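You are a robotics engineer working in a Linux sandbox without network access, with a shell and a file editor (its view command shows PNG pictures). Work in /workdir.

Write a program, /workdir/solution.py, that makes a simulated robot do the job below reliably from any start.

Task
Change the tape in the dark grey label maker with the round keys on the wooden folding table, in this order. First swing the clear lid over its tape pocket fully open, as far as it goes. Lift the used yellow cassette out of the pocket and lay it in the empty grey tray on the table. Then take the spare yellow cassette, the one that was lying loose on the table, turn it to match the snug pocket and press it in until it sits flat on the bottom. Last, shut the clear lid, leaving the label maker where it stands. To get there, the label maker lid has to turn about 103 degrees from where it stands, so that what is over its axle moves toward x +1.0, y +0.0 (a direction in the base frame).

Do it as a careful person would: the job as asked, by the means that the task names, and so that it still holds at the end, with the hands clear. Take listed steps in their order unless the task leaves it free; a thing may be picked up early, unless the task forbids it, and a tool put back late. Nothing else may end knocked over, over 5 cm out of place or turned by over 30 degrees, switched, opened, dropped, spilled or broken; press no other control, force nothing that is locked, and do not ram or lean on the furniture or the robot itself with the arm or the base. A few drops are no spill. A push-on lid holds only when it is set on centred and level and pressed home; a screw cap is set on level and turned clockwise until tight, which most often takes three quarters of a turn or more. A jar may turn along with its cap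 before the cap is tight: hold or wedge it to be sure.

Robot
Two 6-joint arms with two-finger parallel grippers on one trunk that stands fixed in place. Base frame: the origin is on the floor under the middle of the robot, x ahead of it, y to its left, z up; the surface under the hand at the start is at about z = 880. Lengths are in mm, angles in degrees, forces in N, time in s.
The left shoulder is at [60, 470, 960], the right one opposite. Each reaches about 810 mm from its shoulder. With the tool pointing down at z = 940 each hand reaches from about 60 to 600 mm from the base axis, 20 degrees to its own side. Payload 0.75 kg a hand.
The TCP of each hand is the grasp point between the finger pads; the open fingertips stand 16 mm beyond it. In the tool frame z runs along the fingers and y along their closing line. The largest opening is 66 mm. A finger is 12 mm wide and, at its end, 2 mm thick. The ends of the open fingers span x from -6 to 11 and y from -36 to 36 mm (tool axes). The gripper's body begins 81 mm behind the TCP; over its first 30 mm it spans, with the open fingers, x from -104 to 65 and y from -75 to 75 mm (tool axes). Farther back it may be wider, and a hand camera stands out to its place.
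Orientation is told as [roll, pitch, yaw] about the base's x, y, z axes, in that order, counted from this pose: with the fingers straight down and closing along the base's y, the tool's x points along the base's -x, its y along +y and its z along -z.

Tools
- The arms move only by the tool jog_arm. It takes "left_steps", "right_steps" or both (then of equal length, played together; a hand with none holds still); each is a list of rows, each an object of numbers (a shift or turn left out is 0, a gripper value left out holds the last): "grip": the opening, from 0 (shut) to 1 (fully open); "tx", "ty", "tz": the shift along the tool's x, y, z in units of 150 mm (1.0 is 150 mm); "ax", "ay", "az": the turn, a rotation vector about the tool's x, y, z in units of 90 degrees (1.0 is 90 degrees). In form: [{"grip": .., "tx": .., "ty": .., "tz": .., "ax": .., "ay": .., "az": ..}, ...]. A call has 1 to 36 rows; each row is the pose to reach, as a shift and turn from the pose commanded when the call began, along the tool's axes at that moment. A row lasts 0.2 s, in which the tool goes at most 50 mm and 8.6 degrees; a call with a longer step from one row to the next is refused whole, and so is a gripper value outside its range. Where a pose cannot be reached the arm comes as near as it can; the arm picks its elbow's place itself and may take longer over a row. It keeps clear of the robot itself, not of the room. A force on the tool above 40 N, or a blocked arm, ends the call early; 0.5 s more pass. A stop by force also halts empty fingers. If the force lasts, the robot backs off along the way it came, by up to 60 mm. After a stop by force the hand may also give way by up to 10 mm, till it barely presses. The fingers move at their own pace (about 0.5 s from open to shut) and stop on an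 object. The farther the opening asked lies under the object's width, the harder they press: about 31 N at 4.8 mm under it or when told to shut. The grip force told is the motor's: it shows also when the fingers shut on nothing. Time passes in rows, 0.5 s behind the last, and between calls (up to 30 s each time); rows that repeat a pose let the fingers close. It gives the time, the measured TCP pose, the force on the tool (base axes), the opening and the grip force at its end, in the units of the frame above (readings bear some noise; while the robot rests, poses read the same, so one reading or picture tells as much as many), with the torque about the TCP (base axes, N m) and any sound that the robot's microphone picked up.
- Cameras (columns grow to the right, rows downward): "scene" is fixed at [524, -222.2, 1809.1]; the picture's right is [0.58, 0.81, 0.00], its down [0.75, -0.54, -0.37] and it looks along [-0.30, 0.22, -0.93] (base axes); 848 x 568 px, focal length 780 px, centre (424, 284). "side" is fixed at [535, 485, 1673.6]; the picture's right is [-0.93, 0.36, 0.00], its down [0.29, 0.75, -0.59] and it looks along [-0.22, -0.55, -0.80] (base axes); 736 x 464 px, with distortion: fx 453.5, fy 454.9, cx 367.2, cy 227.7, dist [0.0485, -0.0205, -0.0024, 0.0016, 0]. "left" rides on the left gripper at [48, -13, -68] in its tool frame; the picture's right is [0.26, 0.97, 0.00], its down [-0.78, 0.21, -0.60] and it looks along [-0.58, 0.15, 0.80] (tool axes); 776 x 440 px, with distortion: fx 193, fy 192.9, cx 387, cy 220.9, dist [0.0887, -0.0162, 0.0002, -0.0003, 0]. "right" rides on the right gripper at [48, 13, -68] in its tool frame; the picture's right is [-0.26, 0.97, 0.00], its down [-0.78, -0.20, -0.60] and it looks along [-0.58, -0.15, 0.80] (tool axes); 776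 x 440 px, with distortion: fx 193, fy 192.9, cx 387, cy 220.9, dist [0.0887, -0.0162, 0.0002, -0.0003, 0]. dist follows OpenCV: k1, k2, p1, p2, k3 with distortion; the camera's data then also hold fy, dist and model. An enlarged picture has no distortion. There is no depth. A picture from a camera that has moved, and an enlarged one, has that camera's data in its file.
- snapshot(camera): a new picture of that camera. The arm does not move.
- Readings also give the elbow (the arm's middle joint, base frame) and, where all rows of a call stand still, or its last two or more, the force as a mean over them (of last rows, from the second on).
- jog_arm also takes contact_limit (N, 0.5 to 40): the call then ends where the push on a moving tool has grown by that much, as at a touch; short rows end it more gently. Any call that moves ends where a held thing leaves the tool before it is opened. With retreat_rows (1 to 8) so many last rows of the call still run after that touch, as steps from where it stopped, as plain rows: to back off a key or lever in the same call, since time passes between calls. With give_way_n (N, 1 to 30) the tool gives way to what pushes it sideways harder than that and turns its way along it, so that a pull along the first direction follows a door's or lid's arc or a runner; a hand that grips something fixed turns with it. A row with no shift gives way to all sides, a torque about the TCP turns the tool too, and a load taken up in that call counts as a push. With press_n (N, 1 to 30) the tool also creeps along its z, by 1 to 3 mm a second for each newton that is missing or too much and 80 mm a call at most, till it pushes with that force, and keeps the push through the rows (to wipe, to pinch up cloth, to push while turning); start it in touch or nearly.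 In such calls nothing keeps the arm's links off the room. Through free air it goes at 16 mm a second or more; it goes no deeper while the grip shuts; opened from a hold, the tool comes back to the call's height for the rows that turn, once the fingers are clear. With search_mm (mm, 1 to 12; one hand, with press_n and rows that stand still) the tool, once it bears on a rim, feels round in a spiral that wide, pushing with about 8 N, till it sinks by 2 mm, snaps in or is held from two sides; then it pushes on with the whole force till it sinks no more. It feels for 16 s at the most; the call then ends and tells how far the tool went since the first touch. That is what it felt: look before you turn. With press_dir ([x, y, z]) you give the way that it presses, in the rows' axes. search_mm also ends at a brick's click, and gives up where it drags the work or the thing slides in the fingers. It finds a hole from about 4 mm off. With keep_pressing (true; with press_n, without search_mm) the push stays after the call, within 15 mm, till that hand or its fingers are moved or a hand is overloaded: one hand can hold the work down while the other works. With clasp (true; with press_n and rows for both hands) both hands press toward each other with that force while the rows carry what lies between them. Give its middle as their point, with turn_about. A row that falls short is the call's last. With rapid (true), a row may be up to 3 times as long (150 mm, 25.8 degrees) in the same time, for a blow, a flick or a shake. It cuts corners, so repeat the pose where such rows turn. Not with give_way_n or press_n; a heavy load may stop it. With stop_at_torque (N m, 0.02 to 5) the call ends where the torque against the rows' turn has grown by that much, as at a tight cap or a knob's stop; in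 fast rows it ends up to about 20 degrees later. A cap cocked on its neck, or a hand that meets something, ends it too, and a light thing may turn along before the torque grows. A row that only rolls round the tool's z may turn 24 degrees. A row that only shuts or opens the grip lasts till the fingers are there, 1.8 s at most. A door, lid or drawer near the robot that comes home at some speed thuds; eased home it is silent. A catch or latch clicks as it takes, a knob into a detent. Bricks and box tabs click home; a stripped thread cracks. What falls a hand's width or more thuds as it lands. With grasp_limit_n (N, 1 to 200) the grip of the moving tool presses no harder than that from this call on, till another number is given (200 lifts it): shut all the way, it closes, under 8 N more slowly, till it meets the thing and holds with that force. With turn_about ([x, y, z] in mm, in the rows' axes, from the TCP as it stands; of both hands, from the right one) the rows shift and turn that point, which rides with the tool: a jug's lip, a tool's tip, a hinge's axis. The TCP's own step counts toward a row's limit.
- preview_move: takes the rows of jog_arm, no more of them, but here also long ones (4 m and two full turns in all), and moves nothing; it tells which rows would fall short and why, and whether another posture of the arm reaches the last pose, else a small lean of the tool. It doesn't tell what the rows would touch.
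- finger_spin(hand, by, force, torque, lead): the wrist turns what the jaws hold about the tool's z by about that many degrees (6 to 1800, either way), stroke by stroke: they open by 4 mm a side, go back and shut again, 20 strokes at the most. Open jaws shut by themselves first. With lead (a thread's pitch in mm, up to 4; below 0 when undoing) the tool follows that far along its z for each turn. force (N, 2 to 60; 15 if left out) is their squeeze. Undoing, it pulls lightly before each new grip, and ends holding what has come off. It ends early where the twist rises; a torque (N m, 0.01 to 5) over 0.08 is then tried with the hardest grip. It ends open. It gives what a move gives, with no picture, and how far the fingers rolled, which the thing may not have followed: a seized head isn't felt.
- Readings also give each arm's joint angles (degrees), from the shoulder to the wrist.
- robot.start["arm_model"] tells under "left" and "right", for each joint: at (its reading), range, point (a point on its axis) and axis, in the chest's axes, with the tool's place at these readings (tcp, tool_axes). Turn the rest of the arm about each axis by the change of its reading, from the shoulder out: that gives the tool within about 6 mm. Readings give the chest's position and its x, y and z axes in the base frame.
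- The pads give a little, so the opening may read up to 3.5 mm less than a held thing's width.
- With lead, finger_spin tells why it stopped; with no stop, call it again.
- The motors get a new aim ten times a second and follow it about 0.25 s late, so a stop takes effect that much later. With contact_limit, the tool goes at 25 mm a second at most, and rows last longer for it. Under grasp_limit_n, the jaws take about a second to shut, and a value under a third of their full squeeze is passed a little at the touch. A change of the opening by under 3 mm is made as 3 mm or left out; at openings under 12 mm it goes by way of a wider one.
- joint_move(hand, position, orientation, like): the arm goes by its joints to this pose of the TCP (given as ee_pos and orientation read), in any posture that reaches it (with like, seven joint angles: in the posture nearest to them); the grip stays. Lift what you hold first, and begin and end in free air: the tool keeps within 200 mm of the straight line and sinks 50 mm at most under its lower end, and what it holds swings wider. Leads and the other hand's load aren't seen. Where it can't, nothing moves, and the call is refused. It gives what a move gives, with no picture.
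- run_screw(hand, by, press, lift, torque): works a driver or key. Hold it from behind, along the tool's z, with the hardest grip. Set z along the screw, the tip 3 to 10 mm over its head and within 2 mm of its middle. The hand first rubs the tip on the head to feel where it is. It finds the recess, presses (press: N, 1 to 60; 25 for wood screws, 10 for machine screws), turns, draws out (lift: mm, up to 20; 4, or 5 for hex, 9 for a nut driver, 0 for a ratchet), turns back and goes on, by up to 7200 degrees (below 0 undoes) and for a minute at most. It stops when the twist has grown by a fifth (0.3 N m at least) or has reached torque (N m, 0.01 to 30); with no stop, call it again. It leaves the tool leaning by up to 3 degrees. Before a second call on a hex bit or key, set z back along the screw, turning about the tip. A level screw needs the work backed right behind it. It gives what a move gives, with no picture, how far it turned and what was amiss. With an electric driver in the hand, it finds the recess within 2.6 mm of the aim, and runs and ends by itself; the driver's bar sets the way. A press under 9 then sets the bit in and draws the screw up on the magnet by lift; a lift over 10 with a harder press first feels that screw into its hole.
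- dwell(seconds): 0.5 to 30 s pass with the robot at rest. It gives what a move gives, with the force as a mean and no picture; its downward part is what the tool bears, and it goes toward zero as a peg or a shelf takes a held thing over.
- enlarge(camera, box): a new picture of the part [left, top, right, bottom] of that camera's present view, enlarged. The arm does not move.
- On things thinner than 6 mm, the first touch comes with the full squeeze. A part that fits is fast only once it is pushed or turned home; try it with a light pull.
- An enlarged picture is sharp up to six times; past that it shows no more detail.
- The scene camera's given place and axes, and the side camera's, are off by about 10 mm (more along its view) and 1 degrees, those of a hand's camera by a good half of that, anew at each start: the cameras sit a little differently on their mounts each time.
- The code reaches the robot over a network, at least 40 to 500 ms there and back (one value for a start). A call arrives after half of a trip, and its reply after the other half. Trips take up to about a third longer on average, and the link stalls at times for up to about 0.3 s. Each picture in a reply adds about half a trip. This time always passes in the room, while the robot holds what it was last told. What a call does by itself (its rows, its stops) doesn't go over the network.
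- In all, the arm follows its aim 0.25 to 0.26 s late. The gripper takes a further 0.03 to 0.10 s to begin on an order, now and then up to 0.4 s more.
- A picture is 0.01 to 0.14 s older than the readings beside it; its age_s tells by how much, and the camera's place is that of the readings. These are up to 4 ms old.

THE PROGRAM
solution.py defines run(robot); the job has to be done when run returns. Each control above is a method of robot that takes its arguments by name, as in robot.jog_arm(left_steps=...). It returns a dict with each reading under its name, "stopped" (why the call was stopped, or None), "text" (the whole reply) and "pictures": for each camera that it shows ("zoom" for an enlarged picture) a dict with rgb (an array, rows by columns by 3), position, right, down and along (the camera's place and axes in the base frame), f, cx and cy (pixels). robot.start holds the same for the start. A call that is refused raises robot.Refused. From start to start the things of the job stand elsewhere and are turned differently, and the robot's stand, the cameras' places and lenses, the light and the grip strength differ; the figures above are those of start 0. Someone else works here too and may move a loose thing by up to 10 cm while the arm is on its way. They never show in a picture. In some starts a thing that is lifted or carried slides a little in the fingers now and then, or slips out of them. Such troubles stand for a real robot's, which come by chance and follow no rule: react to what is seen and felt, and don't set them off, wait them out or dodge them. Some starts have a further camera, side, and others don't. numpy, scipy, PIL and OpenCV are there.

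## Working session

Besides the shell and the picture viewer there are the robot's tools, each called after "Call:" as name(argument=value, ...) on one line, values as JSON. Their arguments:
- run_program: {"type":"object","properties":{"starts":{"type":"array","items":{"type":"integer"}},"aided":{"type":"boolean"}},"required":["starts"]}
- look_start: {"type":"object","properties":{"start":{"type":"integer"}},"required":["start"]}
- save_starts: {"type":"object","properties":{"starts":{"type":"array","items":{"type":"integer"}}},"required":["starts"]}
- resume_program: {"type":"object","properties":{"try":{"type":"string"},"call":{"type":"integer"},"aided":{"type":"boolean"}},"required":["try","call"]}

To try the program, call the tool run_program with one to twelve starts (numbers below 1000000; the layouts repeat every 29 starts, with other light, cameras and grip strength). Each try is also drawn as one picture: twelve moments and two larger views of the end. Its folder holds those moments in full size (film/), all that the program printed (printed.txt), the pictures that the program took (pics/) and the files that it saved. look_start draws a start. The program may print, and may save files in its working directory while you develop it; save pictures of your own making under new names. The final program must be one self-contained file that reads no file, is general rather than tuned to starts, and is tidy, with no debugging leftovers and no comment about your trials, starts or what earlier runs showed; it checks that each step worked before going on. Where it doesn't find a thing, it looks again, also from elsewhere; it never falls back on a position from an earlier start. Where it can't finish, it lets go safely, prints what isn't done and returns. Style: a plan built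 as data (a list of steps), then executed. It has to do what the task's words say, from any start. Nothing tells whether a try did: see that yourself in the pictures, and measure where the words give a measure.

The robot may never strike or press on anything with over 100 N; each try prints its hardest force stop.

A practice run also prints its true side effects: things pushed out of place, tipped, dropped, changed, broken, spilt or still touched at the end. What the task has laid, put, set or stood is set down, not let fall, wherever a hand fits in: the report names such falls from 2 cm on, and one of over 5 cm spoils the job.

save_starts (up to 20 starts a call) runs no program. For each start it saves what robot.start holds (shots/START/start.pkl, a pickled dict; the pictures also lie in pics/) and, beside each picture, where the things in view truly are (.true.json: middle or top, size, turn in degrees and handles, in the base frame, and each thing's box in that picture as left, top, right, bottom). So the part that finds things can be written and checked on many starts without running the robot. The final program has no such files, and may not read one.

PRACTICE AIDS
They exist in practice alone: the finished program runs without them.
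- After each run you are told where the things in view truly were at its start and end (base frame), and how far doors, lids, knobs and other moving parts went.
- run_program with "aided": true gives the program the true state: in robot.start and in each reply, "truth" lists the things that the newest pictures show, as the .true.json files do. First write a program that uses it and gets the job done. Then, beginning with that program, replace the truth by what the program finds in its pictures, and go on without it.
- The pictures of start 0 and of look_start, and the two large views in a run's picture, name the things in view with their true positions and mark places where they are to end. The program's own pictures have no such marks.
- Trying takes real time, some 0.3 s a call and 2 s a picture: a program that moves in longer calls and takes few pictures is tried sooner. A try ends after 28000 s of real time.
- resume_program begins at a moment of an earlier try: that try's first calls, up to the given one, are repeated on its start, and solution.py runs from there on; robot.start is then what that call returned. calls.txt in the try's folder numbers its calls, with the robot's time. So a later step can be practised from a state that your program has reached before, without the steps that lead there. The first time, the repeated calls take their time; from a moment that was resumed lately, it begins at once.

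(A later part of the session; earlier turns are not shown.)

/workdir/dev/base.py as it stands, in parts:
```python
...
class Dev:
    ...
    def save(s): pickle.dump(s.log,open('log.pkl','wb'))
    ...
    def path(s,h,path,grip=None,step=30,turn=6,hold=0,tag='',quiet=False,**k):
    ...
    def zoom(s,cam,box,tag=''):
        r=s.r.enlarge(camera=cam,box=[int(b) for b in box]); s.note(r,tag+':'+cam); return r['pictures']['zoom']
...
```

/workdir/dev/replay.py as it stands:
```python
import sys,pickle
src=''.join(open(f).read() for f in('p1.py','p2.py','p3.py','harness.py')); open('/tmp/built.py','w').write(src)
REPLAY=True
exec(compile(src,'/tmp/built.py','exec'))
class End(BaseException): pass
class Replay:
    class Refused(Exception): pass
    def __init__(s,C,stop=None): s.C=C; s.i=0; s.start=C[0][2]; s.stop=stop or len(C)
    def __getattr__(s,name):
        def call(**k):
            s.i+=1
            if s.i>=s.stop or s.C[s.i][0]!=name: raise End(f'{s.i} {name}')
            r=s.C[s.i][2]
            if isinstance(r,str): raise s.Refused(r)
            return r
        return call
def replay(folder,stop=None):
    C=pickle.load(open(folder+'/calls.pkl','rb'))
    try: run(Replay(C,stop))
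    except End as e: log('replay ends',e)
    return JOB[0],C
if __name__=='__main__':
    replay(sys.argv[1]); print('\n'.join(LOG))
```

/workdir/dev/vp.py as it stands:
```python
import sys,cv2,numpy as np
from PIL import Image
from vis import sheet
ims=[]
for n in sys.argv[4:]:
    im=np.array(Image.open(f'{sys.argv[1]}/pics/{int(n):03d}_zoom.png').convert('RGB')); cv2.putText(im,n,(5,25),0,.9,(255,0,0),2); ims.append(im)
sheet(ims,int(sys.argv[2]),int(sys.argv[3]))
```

Call:
run_program(starts=[25,26,27,28,1173,2250])

```text
start 25: the program ran to its end; ended at 254 s after 183 calls; force stops 0; side effects: none; picture: runs/021_start25/film.png
truly, at the start (base frame, mm): label maker lid middle [458.0, 100.0, 925.0], turned to -0.0 degrees (shut 0.0, open 105.0); label tape cassette middle [460.0, 100.0, 905.0], turned -90.0 degrees; odds and ends tray middle [341.0, -181.0, 895.0], turned -165.0 degrees; spare tape cassette middle [417.0, 367.0, 889.0], turned -18.0 degrees; label maker tape bay top [460.0, 100.0, 896.0], turned -90.0 degrees; label maker socks key middle [357.0, 140.0, 923.0], slid to -0.0 (shut 0.0, open 4.0); label maker power key middle [322.0, 135.0, 923.0], slid to -0.0 (shut 0.0, open 4.0); label maker print key middle [322.0, 65.0, 923.0], slid to -0.0 (shut 0.0, open 4.0); label maker sheets key middle [357.0, 60.0, 923.0], slid to -0.0 (shut 0.0, open 4.0); label maker towels key middle [357.0, 100.0, 923.0], slid to -0.0 (shut 0.0, open 4.0); label maker middle [400.0, 60.0, 900.0], turned -90.0 degrees; stain brush middle [520.0, 290.0, 897.0], turned -80.0 degrees; sponge middle [520.0, 420.0, 896.0]; label maker plug middle [640.0, 225.0, 894.0], turned 0.0 degrees; label maker cord middle [610.0, 112.0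, 890.0]; brass door key middle [635.0, 295.0, 881.0], turned -70.0 degrees
truly, at the end (base frame, mm): label maker lid middle [457.0, 101.0, 925.0], turned to -0.0 degrees (shut 0.0, open 105.0); label tape cassette middle [341.0, -177.0, 893.0], turned -165.0 degrees; odds and ends tray middle [340.0, -178.0, 895.0], turned -165.0 degrees; spare tape cassette middle [460.0, 101.0, 905.0], turned -90.0 degrees; label maker tape bay top [459.0, 101.0, 896.0], turned -90.0 degrees; label maker power key middle [321.0, 136.0, 923.0], slid to -0.0 (shut 0.0, open 4.0); label maker socks key middle [356.0, 141.0, 923.0], slid to -0.0 (shut 0.0, open 4.0); label maker towels key middle [356.0, 101.0, 923.0], slid to -0.0 (shut 0.0, open 4.0); label maker print key middle [321.0, 66.0, 923.0], slid to -0.0 (shut 0.0, open 4.0); yellow dishcloth middle [343.0, -402.0, 881.0], its own corners [[249.0, -308.0, 881.0], [236.0, -476.0, 881.0], [432.0, -492.0, 883.0], [446.0, -325.0, 881.0]], 100% lying open; label maker sheets key middle [356.0, 61.0, 923.0], slid to -0.0 (shut 0.0, open 4.0); label maker middle [399.0, 61.0, 900.0], turned -90.0 degrees; stain brush middle [520.0, 290.0, 897.0], turned -80.0 degrees; kitchen scale tare button middle [514.0, -335.0, 899.0], slid to -0.0 (shut 0.0, open 2.0); sponge middle [520.0, 420.0, 896.0]
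truly, parts that move: label maker lid turns from 0 (shut) to 105 (open) degrees: -0 at the start, -0 to 105 on the way, -0 at the end; label maker socks key slides from 0 (shut) to 4 (open) mm: -0 at the start, -0 to -0 on the way, -0 at the end; label maker power key slides from 0 (shut) to 4 (open) mm: -0 at the start, -0 to -0 on the way, -0 at the end; label maker print key slides from 0 (shut) to 4 (open) mm: -0 at the start, -0 to -0 on the way, -0 at the end; label maker sheets key slides from 0 (shut) to 4 (open) mm: -0 at the start, -0 to -0 on the way, -0 at the end; label maker towels key slides from 0 (shut) to 4 (open) mm: -0 at the start, -0 to -0 on the way, -0 at the end; stain kit drawer slides from 0 (shut) to 336 (open) mm: 0 at the start, 0 to 0 on the way, 0 at the end; kitchen scale tare button slides from 0 (shut) to 2 (open) mm: -0 at the start, -0 to -0 on the way, -0 at the end
put the spare cassette in the pocket: the left hand does not see the spare where it was
put the spare cassette in the pocket: not done yet
The tape is changed and the lid is shut.

start 26: the program ran to its end; ended at 277 s after 182 calls; force stops 0; side effects: none; picture: runs/021_start26/film.png
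truly, at the start (base frame, mm): label maker lid middle [508.0, 50.0, 925.0], turned to -0.0 degrees (shut 0.0, open 105.0); label tape cassette middle [510.0, 50.0, 905.0], turned -90.0 degrees; odds and ends tray middle [407.0, -178.0, 895.0], turned 3.0 degrees; spare tape cassette middle [383.0, 232.0, 889.0], turned 81.0 degrees; label maker tape bay top [510.0, 50.0, 896.0], turned -90.0 degrees; label maker power key middle [372.0, 85.0, 923.0], slid to -0.0 (shut 0.0, open 4.0); label maker socks key middle [407.0, 90.0, 923.0], slid to -0.0 (shut 0.0, open 4.0); label maker print key middle [372.0, 15.0, 923.0], slid to -0.0 (shut 0.0, open 4.0); label maker towels key middle [407.0, 50.0, 923.0], slid to -0.0 (shut 0.0, open 4.0); label maker sheets key middle [407.0, 10.0, 923.0], slid to -0.0 (shut 0.0, open 4.0); label maker middle [450.0, 10.0, 900.0], turned -90.0 degrees; stain brush middle [570.0, 240.0, 897.0], turned -80.0 degrees; sponge middle [570.0, 370.0, 896.0]; label maker cord middle [660.0, 62.0, 890.0]; yellow dishcloth middle [393.0, -452.0, 881.0], its own corners [[299.0, -358.0, 881.0], [286.0, -526.0, 881.0], [482.0, -542.0, 883.0], [496.0, -375.0, 881.0]], 100% lying open; label maker plug middle [690.0, 175.0, 894.0], turned 0.0 degrees
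truly, at the end (base frame, mm): label maker lid middle [507.0, 50.0, 925.0], turned to -0.0 degrees (shut 0.0, open 105.0); label tape cassette middle [407.0, -177.0, 893.0], turned -117.0 degrees; odds and ends tray middle [407.0, -178.0, 895.0], turned 3.0 degrees; spare tape cassette middle [510.0, 47.0, 905.0], turned 89.0 degrees; label maker tape bay top [510.0, 50.0, 896.0], turned -90.0 degrees; label maker power key middle [372.0, 85.0, 923.0], slid to -0.0 (shut 0.0, open 4.0); label maker socks key middle [407.0, 90.0, 923.0], slid to -0.0 (shut 0.0, open 4.0); yellow dishcloth middle [393.0, -452.0, 881.0], its own corners [[299.0, -358.0, 881.0], [286.0, -526.0, 881.0], [482.0, -542.0, 883.0], [496.0, -375.0, 881.0]], 100% lying open; label maker towels key middle [407.0, 50.0, 923.0], slid to -0.0 (shut 0.0, open 4.0); label maker print key middle [372.0, 15.0, 923.0], slid to -0.0 (shut 0.0, open 4.0); label maker sheets key middle [407.0, 10.0, 923.0], slid to -0.0 (shut 0.0, open 4.0); label maker middle [450.0, 10.0, 900.0], turned -90.0 degrees
truly, parts that move: label maker lid turns from 0 (shut) to 105 (open) degrees: -0 at the start, -0 to 105 on the way, -0 at the end; label maker power key slides from 0 (shut) to 4 (open) mm: -0 at the start, -0 to -0 on the way, -0 at the end; label maker socks key slides from 0 (shut) to 4 (open) mm: -0 at the start, -0 to -0 on the way, -0 at the end; label maker print key slides from 0 (shut) to 4 (open) mm: -0 at the start, -0 to -0 on the way, -0 at the end; label maker towels key slides from 0 (shut) to 4 (open) mm: -0 at the start, -0 to -0 on the way, -0 at the end; label maker sheets key slides from 0 (shut) to 4 (open) mm: -0 at the start, -0 to -0 on the way, -0 at the end; kitchen scale tare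 button slides from 0 (shut) to 2 (open) mm: -0 at the start, -0 to -0 on the way, -0 at the end; sock drawer slides from 0 (shut) to 336 (open) mm: -0 at the start, -0 to -0 on the way, -0 at the end
put the spare cassette in the pocket: the left hand does not see the spare where it was
put the spare cassette in the pocket: not done yet
The tape is changed and the lid is shut.

start 27: the program ran to its end; ended at 212 s after 158 calls; force stops 0; side effects: none; picture: runs/021_start27/film.png
truly, at the start (base frame, mm): label maker lid middle [458.0, 0.0, 925.0], turned to -0.0 degrees (shut 0.0, open 105.0); label tape cassette middle [460.0, 0.0, 905.0], turned -90.0 degrees; odds and ends tray middle [299.0, -276.0, 895.0], turned -88.0 degrees; spare tape cassette middle [437.0, 244.0, 889.0], turned 112.0 degrees; label maker tape bay top [460.0, 0.0, 896.0], turned -90.0 degrees; label maker power key middle [322.0, 35.0, 923.0], slid to -0.0 (shut 0.0, open 4.0); label maker print key middle [322.0, -35.0, 923.0], slid to -0.0 (shut 0.0, open 4.0); label maker sheets key middle [357.0, -40.0, 923.0], slid to -0.0 (shut 0.0, open 4.0); label maker socks key middle [357.0, 40.0, 923.0], slid to -0.0 (shut 0.0, open 4.0); label maker towels key middle [357.0, 0.0, 923.0], slid to -0.0 (shut 0.0, open 4.0); label maker middle [400.0, -40.0, 900.0], turned -90.0 degrees; stain brush middle [520.0, 190.0, 897.0], turned -80.0 degrees; sponge middle [520.0, 320.0, 896.0]; kitchen scale tare button middle [514.0, -435.0, 899.0], slid to -0.0 (shut 0.0, open 2.0); label maker cord middle [610.0, 12.0, 890.0]; yellow dishcloth middle [343.0, -502.0, 881.0], its own corners [[249.0, -408.0, 881.0], [236.0, -576.0, 881.0], [432.0, -592.0, 883.0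], [446.0, -425.0, 881.0]], 100% lying open
truly, at the end (base frame, mm): label maker lid middle [514.0, -2.0, 968.0], turned to 105.0 degrees (shut 0.0, open 105.0); label tape cassette middle [299.0, -275.0, 893.0], turned -118.0 degrees; odds and ends tray middle [299.0, -276.0, 895.0], turned -88.0 degrees; spare tape cassette middle [450.0, -24.0, 905.0], turned 89.0 degrees; label maker tape bay top [460.0, -1.0, 896.0], turned -91.0 degrees; label maker power key middle [323.0, 35.0, 923.0], slid to -0.0 (shut 0.0, open 4.0); label maker print key middle [322.0, -35.0, 923.0], slid to -0.0 (shut 0.0, open 4.0); label maker socks key middle [358.0, 40.0, 923.0], slid to -0.0 (shut 0.0, open 4.0); label maker sheets key middle [357.0, -40.0, 923.0], slid to -0.0 (shut 0.0, open 4.0); yellow dishcloth middle [343.0, -502.0, 881.0], its own corners [[249.0, -408.0, 881.0], [236.0, -576.0, 881.0], [432.0, -592.0, 883.0], [446.0, -425.0, 881.0]], 100% lying open; label maker towels key middle [357.0, 0.0, 923.0], slid to -0.0 (shut 0.0, open 4.0); label maker middle [400.0, -40.0, 900.0], turned -91.0 degrees; sponge middle [520.0, 320.0, 896.0]; stain brush middle [520.0, 190.0, 897.0], turned -80.0 degrees; kitchen scale tare button middle [514.0, -435.0, 899.0], slid to -0.0 (shut 0.0, open 2.0); stain kit drawer middle [447.0, 210.0, 750.0], slid to 0.0 (shut 0.0, open 336.0)
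truly, parts that move: label maker lid turns from 0 (shut) to 105 (open) degrees: -0 at the start, -0 to 105 on the way, 105 at the end; label maker power key slides from 0 (shut) to 4 (open) mm: -0 at the start, -0 to -0 on the way, -0 at the end; label maker print key slides from 0 (shut) to 4 (open) mm: -0 at the start, -0 to -0 on the way, -0 at the end; label maker sheets key slides from 0 (shut) to 4 (open) mm: -0 at the start, -0 to -0 on the way, -0 at the end; label maker socks key slides from 0 (shut) to 4 (open) mm: -0 at the start, -0 to -0 on the way, -0 at the end; label maker towels key slides from 0 (shut) to 4 (open) mm: -0 at the start, -0 to -0 on the way, -0 at the end; kitchen scale tare button slides from 0 (shut) to 2 (open) mm: -0 at the start, -0 to -0 on the way, -0 at the end; stain kit drawer slides from 0 (shut) to 336 (open) mm: 0 at the start, 0 to 0 on the way, 0 at the end
press the spare cassette flat: not done yet
press the spare cassette flat: not done yet
press the spare cassette flat: not done yet
Not done: press the spare cassette flat; shut the lid

start 28: the program ran to its end; ended at 268 s after 172 calls; force stops 0; side effects: none; picture: runs/021_start28/film.png
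truly, at the start (base frame, mm): label maker lid middle [458.0, 50.0, 925.0], turned to -0.0 degrees (shut 0.0, open 105.0); label tape cassette middle [460.0, 50.0, 905.0], turned -90.0 degrees; odds and ends tray middle [303.0, -235.0, 895.0], turned 5.0 degrees; spare tape cassette middle [357.0, 237.0, 889.0], turned -108.0 degrees; label maker tape bay top [460.0, 50.0, 896.0], turned -90.0 degrees; label maker power key middle [322.0, 85.0, 923.0], slid to -0.0 (shut 0.0, open 4.0); label maker print key middle [322.0, 15.0, 923.0], slid to -0.0 (shut 0.0, open 4.0); label maker sheets key middle [357.0, 10.0, 923.0], slid to -0.0 (shut 0.0, open 4.0); label maker socks key middle [357.0, 90.0, 923.0], slid to -0.0 (shut 0.0, open 4.0); label maker towels key middle [357.0, 50.0, 923.0], slid to -0.0 (shut 0.0, open 4.0); label maker middle [400.0, 10.0, 900.0], turned -90.0 degrees; stain brush middle [520.0, 240.0, 897.0], turned -80.0 degrees; label maker cord middle [610.0, 62.0, 890.0]; sponge middle [520.0, 370.0, 896.0]; label maker plug middle [640.0, 175.0, 894.0], turned 0.0 degrees; brass door key middle [635.0, 245.0, 881.0], turned -70.0 degrees
truly, at the end (base frame, mm): label maker lid middle [457.0, 48.0, 925.0], turned to -0.0 degrees (shut 0.0, open 105.0); label tape cassette middle [304.0, -236.0, 893.0], turned -145.0 degrees; odds and ends tray middle [303.0, -235.0, 895.0], turned 5.0 degrees; spare tape cassette middle [459.0, 47.0, 905.0], turned -91.0 degrees; label maker tape bay top [459.0, 48.0, 896.0], turned -91.0 degrees; label maker power key middle [322.0, 85.0, 923.0], slid to -0.0 (shut 0.0, open 4.0); label maker socks key middle [357.0, 90.0, 923.0], slid to -0.0 (shut 0.0, open 4.0); label maker towels key middle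 [356.0, 50.0, 923.0], slid to -0.0 (shut 0.0, open 4.0); yellow dishcloth middle [343.0, -452.0, 881.0], its own corners [[249.0, -358.0, 881.0], [236.0, -526.0, 881.0], [432.0, -542.0, 883.0], [446.0, -375.0, 881.0]], 100% lying open; label maker print key middle [321.0, 15.0, 923.0], slid to -0.0 (shut 0.0, open 4.0); label maker sheets key middle [356.0, 10.0, 923.0], slid to -0.0 (shut 0.0, open 4.0); label maker middle [399.0, 9.0, 900.0], turned -91.0 degrees; stain brush middle [520.0, 240.0, 897.0], turned -80.0 degrees; sponge middle [520.0, 370.0, 896.0]; kitchen scale tare button middle [514.0, -385.0, 899.0], slid to -0.0 (shut 0.0, open 2.0); stain kit drawer middle [447.0, 260.0, 750.0], slid to 0.0 (shut 0.0, open 336.0)
truly, parts that move: label maker lid turns from 0 (shut) to 105 (open) degrees: -0 at the start, -0 to 105 on the way, -0 at the end; label maker power key slides from 0 (shut) to 4 (open) mm: -0 at the start, -0 to -0 on the way, -0 at the end; label maker print key slides from 0 (shut) to 4 (open) mm: -0 at the start, -0 to -0 on the way, -0 at the end; label maker sheets key slides from 0 (shut) to 4 (open) mm: -0 at the start, -0 to -0 on the way, -0 at the end; label maker socks key slides from 0 (shut) to 4 (open) mm: -0 at the start, -0 to -0 on the way, -0 at the end; label maker towels key slides from 0 (shut) to 4 (open) mm: -0 at the start, -0 to -0 on the way, -0 at the end; kitchen scale tare button slides from 0 (shut) to 2 (open) mm: -0 at the start, -0 to -0 on the way, -0 at the end; stain kit drawer slides from 0 (shut) to 336 (open) mm: 0 at the start, 0 to 0 on the way, 0 at the end
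The tape is changed and the lid is shut.

start 1173: the program ran to its end; ended at 240 s after 169 calls; force stops 0; side effects: none; picture: runs/021_start1173/film.png
truly, at the start (base frame, mm): label maker lid middle [458.0, 50.0, 925.0], turned to -0.0 degrees (shut 0.0, open 105.0); label tape cassette middle [460.0, 50.0, 905.0], turned -90.0 degrees; odds and ends tray middle [308.0, -197.0, 895.0], turned -10.0 degrees; spare tape cassette middle [427.0, 195.0, 889.0], turned 3.0 degrees; label maker tape bay top [460.0, 50.0, 896.0], turned -90.0 degrees; label maker print key middle [322.0, 15.0, 923.0], slid to -0.0 (shut 0.0, open 4.0); label maker sheets key middle [357.0, 10.0, 923.0], slid to -0.0 (shut 0.0, open 4.0); label maker power key middle [322.0, 85.0, 923.0], slid to -0.0 (shut 0.0, open 4.0); label maker socks key middle [357.0, 90.0, 923.0], slid to -0.0 (shut 0.0, open 4.0); label maker towels key middle [357.0, 50.0, 923.0], slid to -0.0 (shut 0.0, open 4.0); label maker middle [400.0, 10.0, 900.0], turned -90.0 degrees; stain brush middle [520.0, 240.0, 897.0], turned -80.0 degrees; sponge middle [520.0, 370.0, 896.0]; yellow dishcloth middle [343.0, -452.0, 881.0], its own corners [[249.0, -358.0, 881.0], [236.0, -526.0, 881.0], [432.0, -542.0, 883.0], [446.0, -375.0, 881.0]], 100% lying open; kitchen scale tare button middle [514.0, -385.0, 899.0], slid to -0.0 (shut 0.0, open 2.0); label maker cord middle [610.0, 62.0, 890.0]
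truly, at the end (base frame, mm): label maker lid middle [458.0, 50.0, 925.0], turned to -0.0 degrees (shut 0.0, open 105.0); label tape cassette middle [307.0, -197.0, 893.0], turned -130.0 degrees; odds and ends tray middle [308.0, -197.0, 895.0], turned -10.0 degrees; spare tape cassette middle [463.0, 49.0, 905.0], turned -91.0 degrees; label maker tape bay top [461.0, 50.0, 896.0], turned -90.0 degrees; label maker power key middle [323.0, 86.0, 923.0], slid to -0.0 (shut 0.0, open 4.0); label maker socks key middle [358.0, 91.0, 923.0], slid to -0.0 (shut 0.0, open 4.0); label maker towels key middle [358.0, 51.0, 923.0], slid to -0.0 (shut 0.0, open 4.0); yellow dishcloth middle [343.0, -452.0, 881.0], its own corners [[249.0, -358.0, 881.0], [236.0, -526.0, 881.0], [432.0, -542.0, 883.0], [446.0, -375.0, 881.0]], 100% lying open; label maker print key middle [322.0, 16.0, 923.0], slid to -0.0 (shut 0.0, open 4.0); label maker sheets key middle [357.0, 11.0, 923.0], slid to -0.0 (shut 0.0, open 4.0); label maker middle [400.0, 11.0, 900.0], turned -90.0 degrees; stain brush middle [520.0, 240.0, 897.0], turned -80.0 degrees; kitchen scale tare button middle [514.0, -385.0, 899.0], slid to -0.0 (shut 0.0, open 2.0); sponge middle [520.0, 370.0, 896.0]; stain kit drawer middle [447.0, 260.0, 750.0], slid to 0.0 (shut 0.0, open 336.0)
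truly, parts that move: label maker lid turns from 0 (shut) to 105 (open) degrees: -0 at the start, -0 to 105 on the way, -0 at the end; label maker print key slides from 0 (shut) to 4 (open) mm: -0 at the start, -0 to -0 on the way, -0 at the end; label maker sheets key slides from 0 (shut) to 4 (open) mm: -0 at the start, -0 to -0 on the way, -0 at the end; label maker power key slides from 0 (shut) to 4 (open) mm: -0 at the start, -0 to -0 on the way, -0 at the end; label maker socks key slides from 0 (shut) to 4 (open) mm: -0 at the start, -0 to -0 on the way, -0 at the end; label maker towels key slides from 0 (shut) to 4 (open) mm: -0 at the start, -0 to -0 on the way, -0 at the end; kitchen scale tare button slides from 0 (shut) to 2 (open) mm: -0 at the start, -0 to -0 on the way, -0 at the end; sock drawer slides from 0 (shut) to 336 (open) mm: -0 at the start, -0 to -0 on the way, -0 at the end
The tape is changed and the lid is shut.

start 2250: the program ran to its end; ended at 278 s after 173 calls; force stops 0; side effects: none; picture: runs/021_start2250/film.png
truly, at the start (base frame, mm): label maker lid middle [458.0, 50.0, 925.0], turned to -0.0 degrees (shut 0.0, open 105.0); label tape cassette middle [460.0, 50.0, 905.0], turned -90.0 degrees; odds and ends tray middle [364.0, -229.0, 895.0], turned 72.0 degrees; spare tape cassette middle [437.0, 248.0, 889.0], turned -64.0 degrees; label maker tape bay top [460.0, 50.0, 896.0], turned -90.0 degrees; label maker power key middle [322.0, 85.0, 923.0], slid to -0.0 (shut 0.0, open 4.0); label maker socks key middle [357.0, 90.0, 923.0], slid to -0.0 (shut 0.0, open 4.0); label maker towels key middle [357.0, 50.0, 923.0], slid to -0.0 (shut 0.0, open 4.0); label maker print key middle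 [322.0, 15.0, 923.0], slid to -0.0 (shut 0.0, open 4.0); label maker sheets key middle [357.0, 10.0, 923.0], slid to -0.0 (shut 0.0, open 4.0); label maker middle [400.0, 10.0, 900.0], turned -90.0 degrees; stain brush middle [520.0, 240.0, 897.0], turned -80.0 degrees; label maker cord middle [610.0, 62.0, 890.0]; sponge middle [520.0, 370.0, 896.0]; label maker plug middle [640.0, 175.0, 894.0], turned 0.0 degrees; kitchen scale tare button middle [514.0, -385.0, 899.0], slid to -0.0 (shut 0.0, open 2.0)
truly, at the end (base frame, mm): label maker lid middle [459.0, 49.0, 925.0], turned to -0.0 degrees (shut 0.0, open 105.0); label tape cassette middle [364.0, -229.0, 893.0], turned -138.0 degrees; odds and ends tray middle [364.0, -229.0, 895.0], turned 72.0 degrees; spare tape cassette middle [461.0, 49.0, 905.0], turned -91.0 degrees; label maker tape bay top [461.0, 49.0, 896.0], turned -90.0 degrees; label maker power key middle [324.0, 85.0, 923.0], slid to -0.0 (shut 0.0, open 4.0); label maker socks key middle [359.0, 90.0, 923.0], slid to -0.0 (shut 0.0, open 4.0); yellow dishcloth middle [343.0, -452.0, 881.0], its own corners [[249.0, -358.0, 881.0], [236.0, -526.0, 881.0], [432.0, -542.0, 883.0], [446.0, -375.0, 881.0]], 100% lying open; label maker towels key middle [358.0, 50.0, 923.0], slid to -0.0 (shut 0.0, open 4.0); label maker print key middle [323.0, 15.0, 923.0], slid to -0.0 (shut 0.0, open 4.0); label maker sheets key middle [358.0, 10.0, 923.0], slid to -0.0 (shut 0.0, open 4.0); label maker middle [401.0, 10.0, 900.0], turned -90.0 degrees; stain brush middle [520.0, 240.0, 897.0], turned -80.0 degrees; kitchen scale tare button middle [514.0, -385.0, 899.0], slid to -0.0 (shut 0.0, open 2.0); sponge middle [520.0, 370.0, 896.0]; stain kit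 drawer middle [447.0, 260.0, 750.0], slid to 0.0 (shut 0.0, open 336.0)
truly, parts that move: label maker lid turns from 0 (shut) to 105 (open) degrees: -0 at the start, -0 to 105 on the way, -0 at the end; label maker power key slides from 0 (shut) to 4 (open) mm: -0 at the start, -0 to -0 on the way, -0 at the end; label maker socks key slides from 0 (shut) to 4 (open) mm: -0 at the start, -0 to -0 on the way, -0 at the end; label maker towels key slides from 0 (shut) to 4 (open) mm: -0 at the start, -0 to -0 on the way, -0 at the end; label maker print key slides from 0 (shut) to 4 (open) mm: -0 at the start, -0 to -0 on the way, -0 at the end; label maker sheets key slides from 0 (shut) to 4 (open) mm: -0 at the start, -0 to -0 on the way, -0 at the end; kitchen scale tare button slides from 0 (shut) to 2 (open) mm: -0 at the start, -0 to -0 on the way, -0 at the end; stain kit drawer slides from 0 (shut) to 336 (open) mm: 0 at the start, 0 to 0 on the way, 0 at the end
The tape is changed and the lid is shut.
```

```bash
cd /workdir; sed -n '105,160p' runs/021_start27/calls.txt | tr '\n' ';'; echo; ls runs/021_start27/pics/*zoom.png | xargs -n1 basename | cut -c1-3 | tr '\n' ' '; cd dev; python vp.py ../runs/021_start27 4 440 $(ls ../runs/021_start27/pics/*zoom.png | xargs -n1 basename | cut -c1-3 | tail -17 | head -16 | sed 's/^0*//')
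```

```text
105 135.6 s jog_arm;106 136.6 s jog_arm;107 137.8 s jog_arm;108 137.8 s enlarge;109 140.2 s jog_arm;110 141.5 s jog_arm;111 143.3 s jog_arm;112 145.5 s jog_arm;113 147.4 s joint_move;114 147.7 s enlarge;115 148.3 s enlarge;116 150.0 s jog_arm;117 151.9 s joint_move;118 152.0 s enlarge;119 154.8 s jog_arm;120 154.9 s enlarge;121 157.3 s jog_arm;122 160.3 s jog_arm;123 161.7 s jog_arm;124 163.2 s jog_arm;125 163.3 s enlarge;126 164.2 s enlarge;127 166.0 s jog_arm;128 168.3 s joint_move;129 170.3 s joint_move;130 170.4 s enlarge;131 173.4 s jog_arm;132 173.4 s enlarge;133 175.6 s jog_arm;134 178.6 s jog_arm;135 179.9 s jog_arm;136 181.3 s jog_arm;137 182.7 s jog_arm;138 182.8 s enlarge;139 183.7 s enlarge;140 185.4 s jog_arm;141 187.6 s joint_move;142 189.7 s joint_move;143 189.8 s enlarge;144 192.5 s jog_arm;145 192.6 s enlarge;146 195.0 s jog_arm;147 196.1 s jog_arm;148 197.1 s jog_arm;149 198.1 s jog_arm;150 201.0 s jog_arm;151 202.4 s jog_arm;152 203.8 s jog_arm;153 205.2 s jog_arm;154 206.6 s jog_arm;155 206.6 s enlarge;156 207.5 s enlarge;157 209.3 s jog_arm;158 211.6 s joint_move;
006 008 011 014 015 016 017 018 019 020 021 025 027 035 037 067 068 069 070 074 075 077 078 090 093 094 097 104 105 106 108 111 114 121 123 124 129 136 137 141 143 149 150 155 157 164 165 170 172 183 184 
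```

View /tmp/a.png

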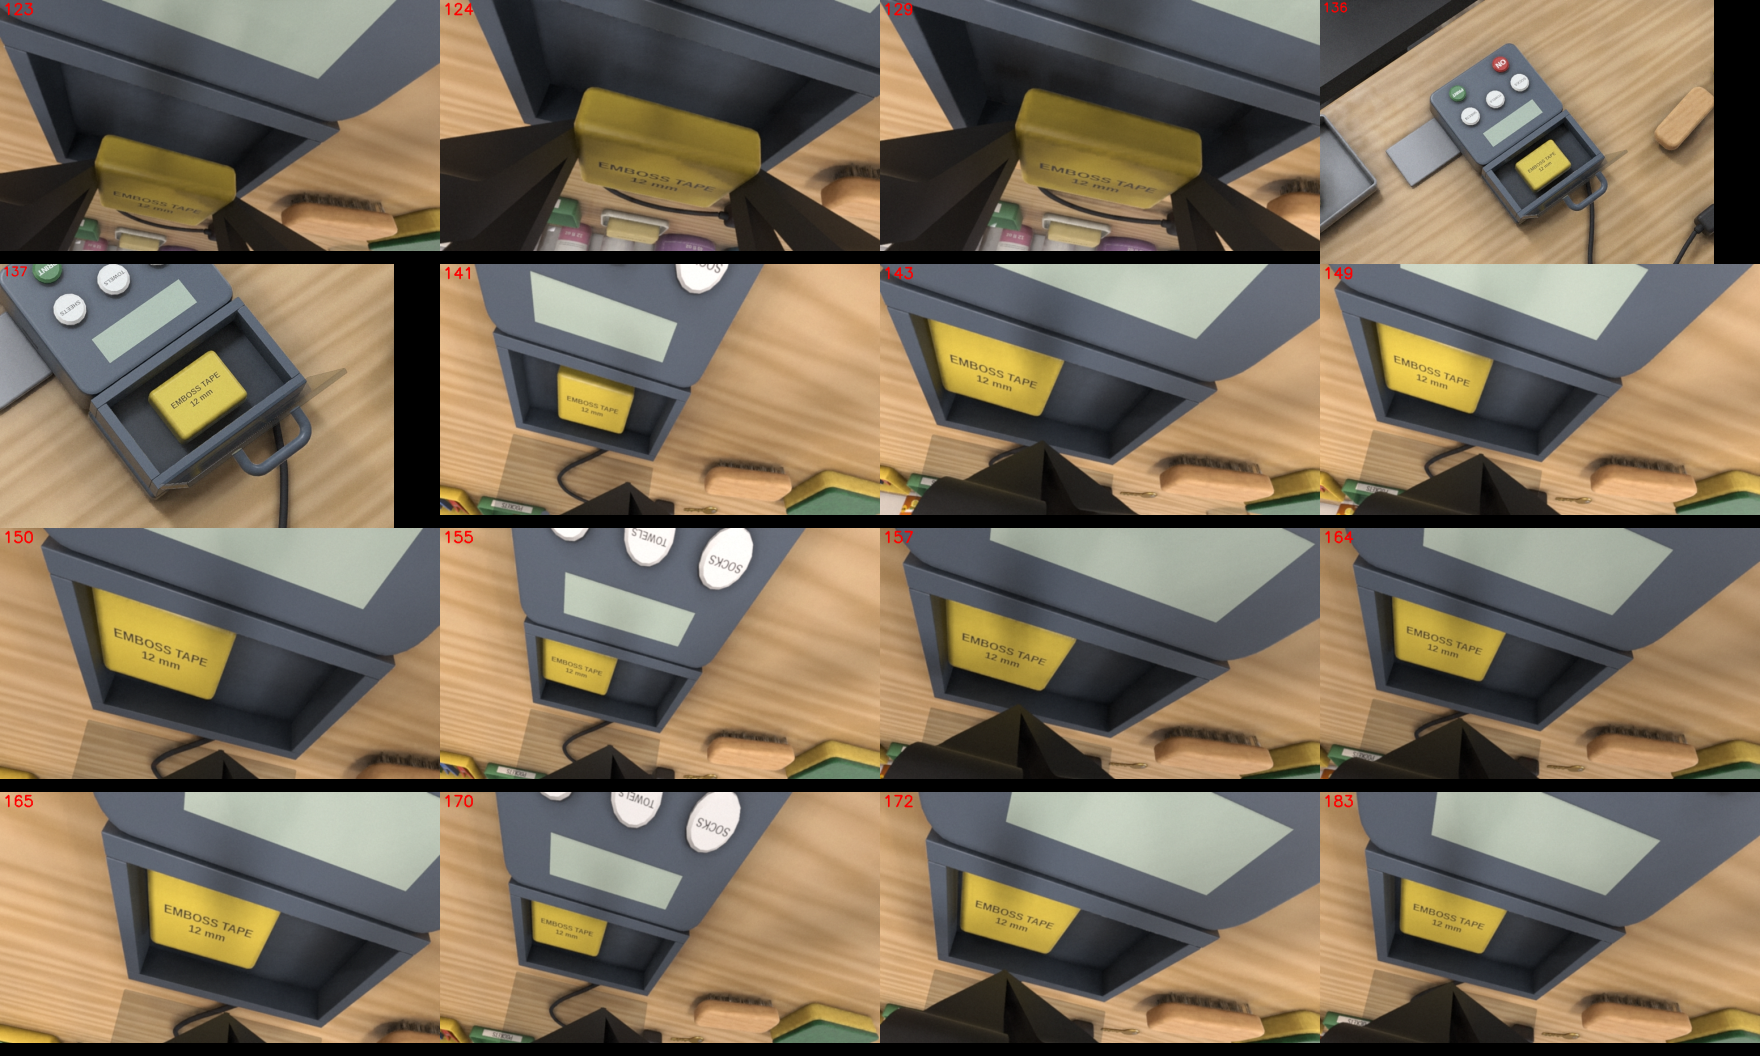

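```bash
cd /workdir/dev && for s in 25 26; do echo $s; awk '$1>=112 && $1<=140 {printf "%s:%s ", $1, substr($4,1,3)}' ../runs/021_start$s/calls.txt; echo; python - <<EOF
import glob,json,os
fs=sorted(glob.glob('../runs/021_start$s/pics/*zoom.json'))
calls=[l.split()[0] for l in open('../runs/021_start$s/calls.txt') if 'enlarge' in l]
print(' '.join(f"{c}={os.path.basename(f)[:3]}{'S' if json.load(open(f))['position'][2]>1500 else 'h'}" for c,f in zip(calls,fs) if 112<=int(c)<=140))
EOF
done
```

```text
25
112:jog 113:jog 114:jog 115:joi 116:enl 117:enl 118:enl 119:enl 120:joi 121:enl 122:jog 123:enl 124:jog 125:joi 126:enl 127:enl 128:enl 129:enl 130:enl 131:enl 132:joi 133:enl 134:jog 135:enl 136:jog 137:jog 138:jog 139:jog 140:jog 
116=139S 117=140S 118=141S 119=142S 121=144h 123=146h 126=150S 127=151S 128=152S 129=153S 130=154S 131=155S 133=157h 135=159h
26
112:enl 113:enl 114:joi 115:enl 116:jog 117:enl 118:jog 119:joi 120:enl 121:enl 122:enl 123:enl 124:enl 125:enl 126:joi 127:enl 128:jog 129:enl 130:jog 131:jog 132:jog 133:jog 134:jog 135:jog 136:enl 137:jog 138:enl 139:enl 140:jog 
112=135S 113=136S 115=138h 117=140h 120=144S 121=145S 122=146S 123=147S 124=148S 125=149S 127=151h 129=154h 136=161h 138=164h 139=165h
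```

```bash
cd /workdir/dev && python vp.py ../runs/021_start25 4 440 142 144 146 151 152 153 157 159 && cp /tmp/a.png /tmp/b.png && python vp.py ../runs/021_start26 4 440 136 138 140 145 146 147 151 154 && python -c "
from PIL import Image
a,b=Image.open('/tmp/b.png'),Image.open('/tmp/a.png'); c=Image.new('RGB',(a.width,a.height+b.height)); c.paste(a,(0,0)); c.paste(b,(0,a.height)); c.save('/tmp/a.png')"
```

```text
(no output)
```

View /tmp/a.png

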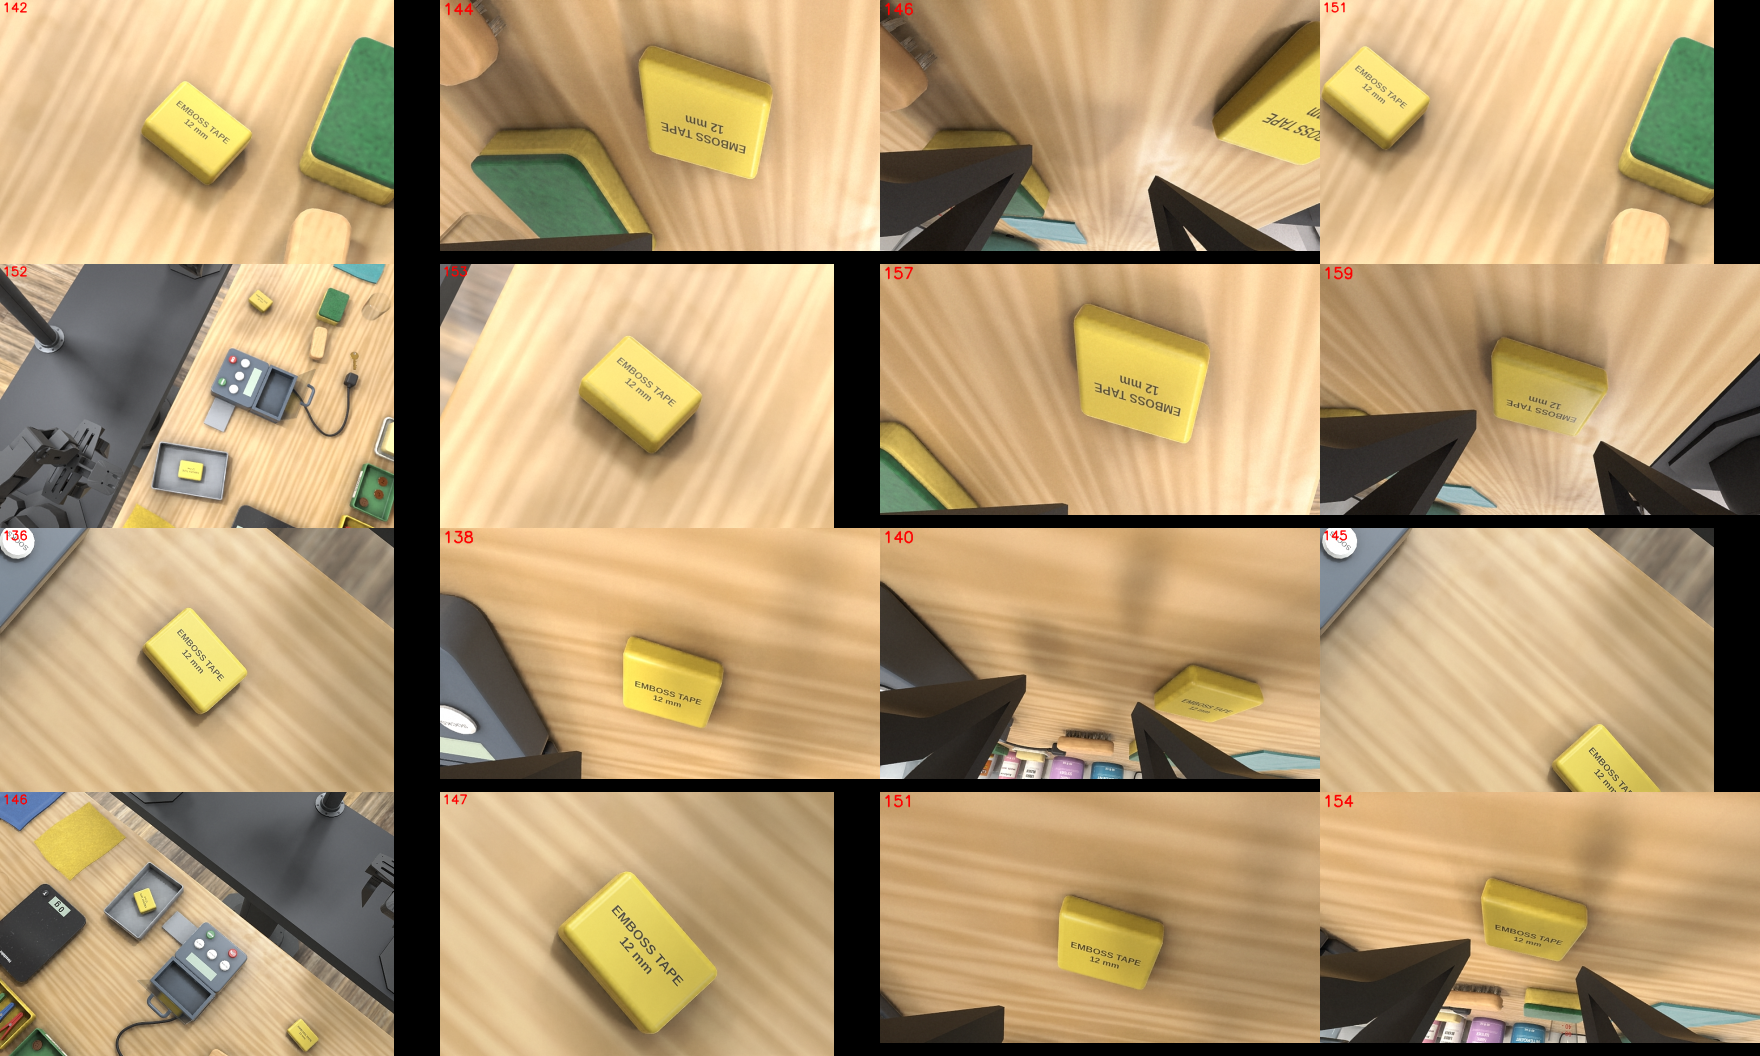

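```bash
cd /workdir/dev; cat tgrid.py; cat tplan.py; cat dry.py | head -80
```

```text
# can the planner fetch a cassette from places round the maker?  usage: tgrid.py layout goal
from replay import *
import json,glob,time
n=int(sys.argv[1]); goal=sys.argv[2]
st=pickle.load(open(f'../shots/{n}/start.pkl','rb')); T={}
for f in glob.glob(f'../shots/{n}/pics/*.true.json'):
    for t in json.load(open(f))['things']: T[t['name']]=t
class R: start=st; calls=[]
import replay; replay.REC=R
w=World(R); P=Planner(w)
for k,tn in(('maker','label maker tape bay'),('spare','spare tape cassette'),('tray','odds and ends tray')):
    t=T[tn]; w.put(k,'table',pose((*(t.get('top') or t['centre'])[:2],880))@yawed(t['yaw']+90),LYING)
M=w.frame('maker'); site,tg=('maker',IN_POCKET) if goal=='spare' else ('tray',IN_TRAY)
xs=eval(sys.argv[3]); ys=eval(sys.argv[4]); t0=time.time()
print('layout',n,M[:2,3],'yaws 0,45,90,135: legs, - no pick, x no way on');print('     ',*[f'{y:4d}' for y in ys])
for x in xs:
    row=[]
    for y in ys:
        c=''
        for yaw in (0,45,90,135):
            src=M@pose((x,y,0))@yawed(yaw)
            if w.headroom(place(src,SOLE),1).min()<-1: c+='.'; continue
            for i in range(4):
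                try: t=P.first_leg(src,site,tg,lambda:RESTS)
                except Failed:
                    try: P.handiest(src); c+='x'
                    except Failed: c+='-'
                    break
                src=w.frame(t.site)@t.target
                if any(t.target is q for q in tg): c+=str(i+1); break
            else: c+='L'
        row.append(c)
    print(f'{x:5d}',*row,flush=True)
print(f'{time.time()-t0:.0f}s')
from replay import *
import json,glob,time,replay as rp
for n in range(int(sys.argv[1]),20,2):
    st=pickle.load(open(f'../shots/{n}/start.pkl','rb')); T={}
    for f in glob.glob(f'../shots/{n}/pics/*.true.json'):
        for t in json.load(open(f))['things']: T[t['name']]=t
    class R: start=st; calls=[]
    rp.REC=R
    w=World(R); P=Planner(w)
    for k,tn in(('maker','label maker tape bay'),('spare','spare tape cassette'),('tray','odds and ends tray')):
        t=T[tn]; w.put(k,'table',pose((*(t.get('top') or t['centre'])[:2],880))@yawed(t['yaw']+90),LYING)
    LOG.clear(); t0=time.time()
    for src,site,tg in((w.frame('maker')@POCKET,'tray',IN_TRAY),(w.frame('spare'),'maker',IN_POCKET)):
        for i in range(3):
            try: t=P.first_leg(src,site,tg,lambda:RESTS)
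            except Exception as e: log('FAIL',e); break
            src=w.frame(t.site)@t.target
            if any(t.target is x for x in tg): break
    print(n,w.frame('maker')[:2,3],f'{time.time()-t0:.0f}s',' |'.join(l.replace('  plan','').replace('cost ','c').replace('head ','h').replace('lean ','l').replace('spin ','s') for l in LOG).replace('  ',' '))
# kinematic dry run of the lid and seat steps over a grid of maker places
from replay import *
st=pickle.load(open('../shots/0/start.pkl','rb'))
class R:
    start=st
    class Refused(Exception): pass
STAT={}
def send(self,frames,**o):
    for f in frames:
        j=self.inverse(f,self.joints)
        if j is None: raise Failed(f'{self.hand} cmd unreachable')
        self.joints=j
        STAT['stretch']=max(STAT['stretch'],self.stretch(f)); STAT['lee']=min(STAT['lee'],self.leeway(j)); STAT['wrist']=min(STAT['wrist'],abs(j[4]))
    self.command=frames[-1]
    if 'press_n' not in o and self.bearing is None: self.joints=j+self.lag(j)
    self.width=7 if self.opening==0 else self.opening; self.heard='click'
def swing(self,g):
    self.joints=self.reach(g); self.command=g; self.pushing=None
Arm.send=send; Arm.swing_to=swing
Job.see=lambda *a,**k:None; Job.locate=lambda s,n:s.park_all()
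World.lid_angle=lambda s,c:ANG[0]
def _nolog(*a): pass
src=''.join(open(f).read() for f in('p1.py','p2.py','p3.py')); exec(compile(src,'/tmp/built.py','exec'))
Arm.send=send; Arm.swing_to=swing
Job.see=lambda *a,**k:None; Job.locate=lambda s,n:s.park_all()
World.lid_angle=lambda s,c:ANG[0]
ANG=[0]
for x in (410,460,510,560):
  for y in (-100,-50,0,50,100,150):
    out=[]
    for name,ang in (('open_lid',0),('seat_spare',0),('shut_lid',105)):
        j=Job(R); ANG[0]=ang; STAT.update(stretch=0,lee=999,wrist=999)
        j.world.put('maker','table',pose((x,y,880)),LYING); j.world.put('spare','maker',pose((x,y,896)),LYING)
        try: getattr(j,name)(0); out.append(f"ok s{STAT['stretch']:.0f} l{STAT['lee']:.0f} w{STAT['wrist']:.0f}")
        except Failed as e: out.append(str(e)+' @'+','.join(str(f.lineno) for f in traceback.extract_tb(sys.exc_info()[2])[1:3]))
    print(x,y,out)
```

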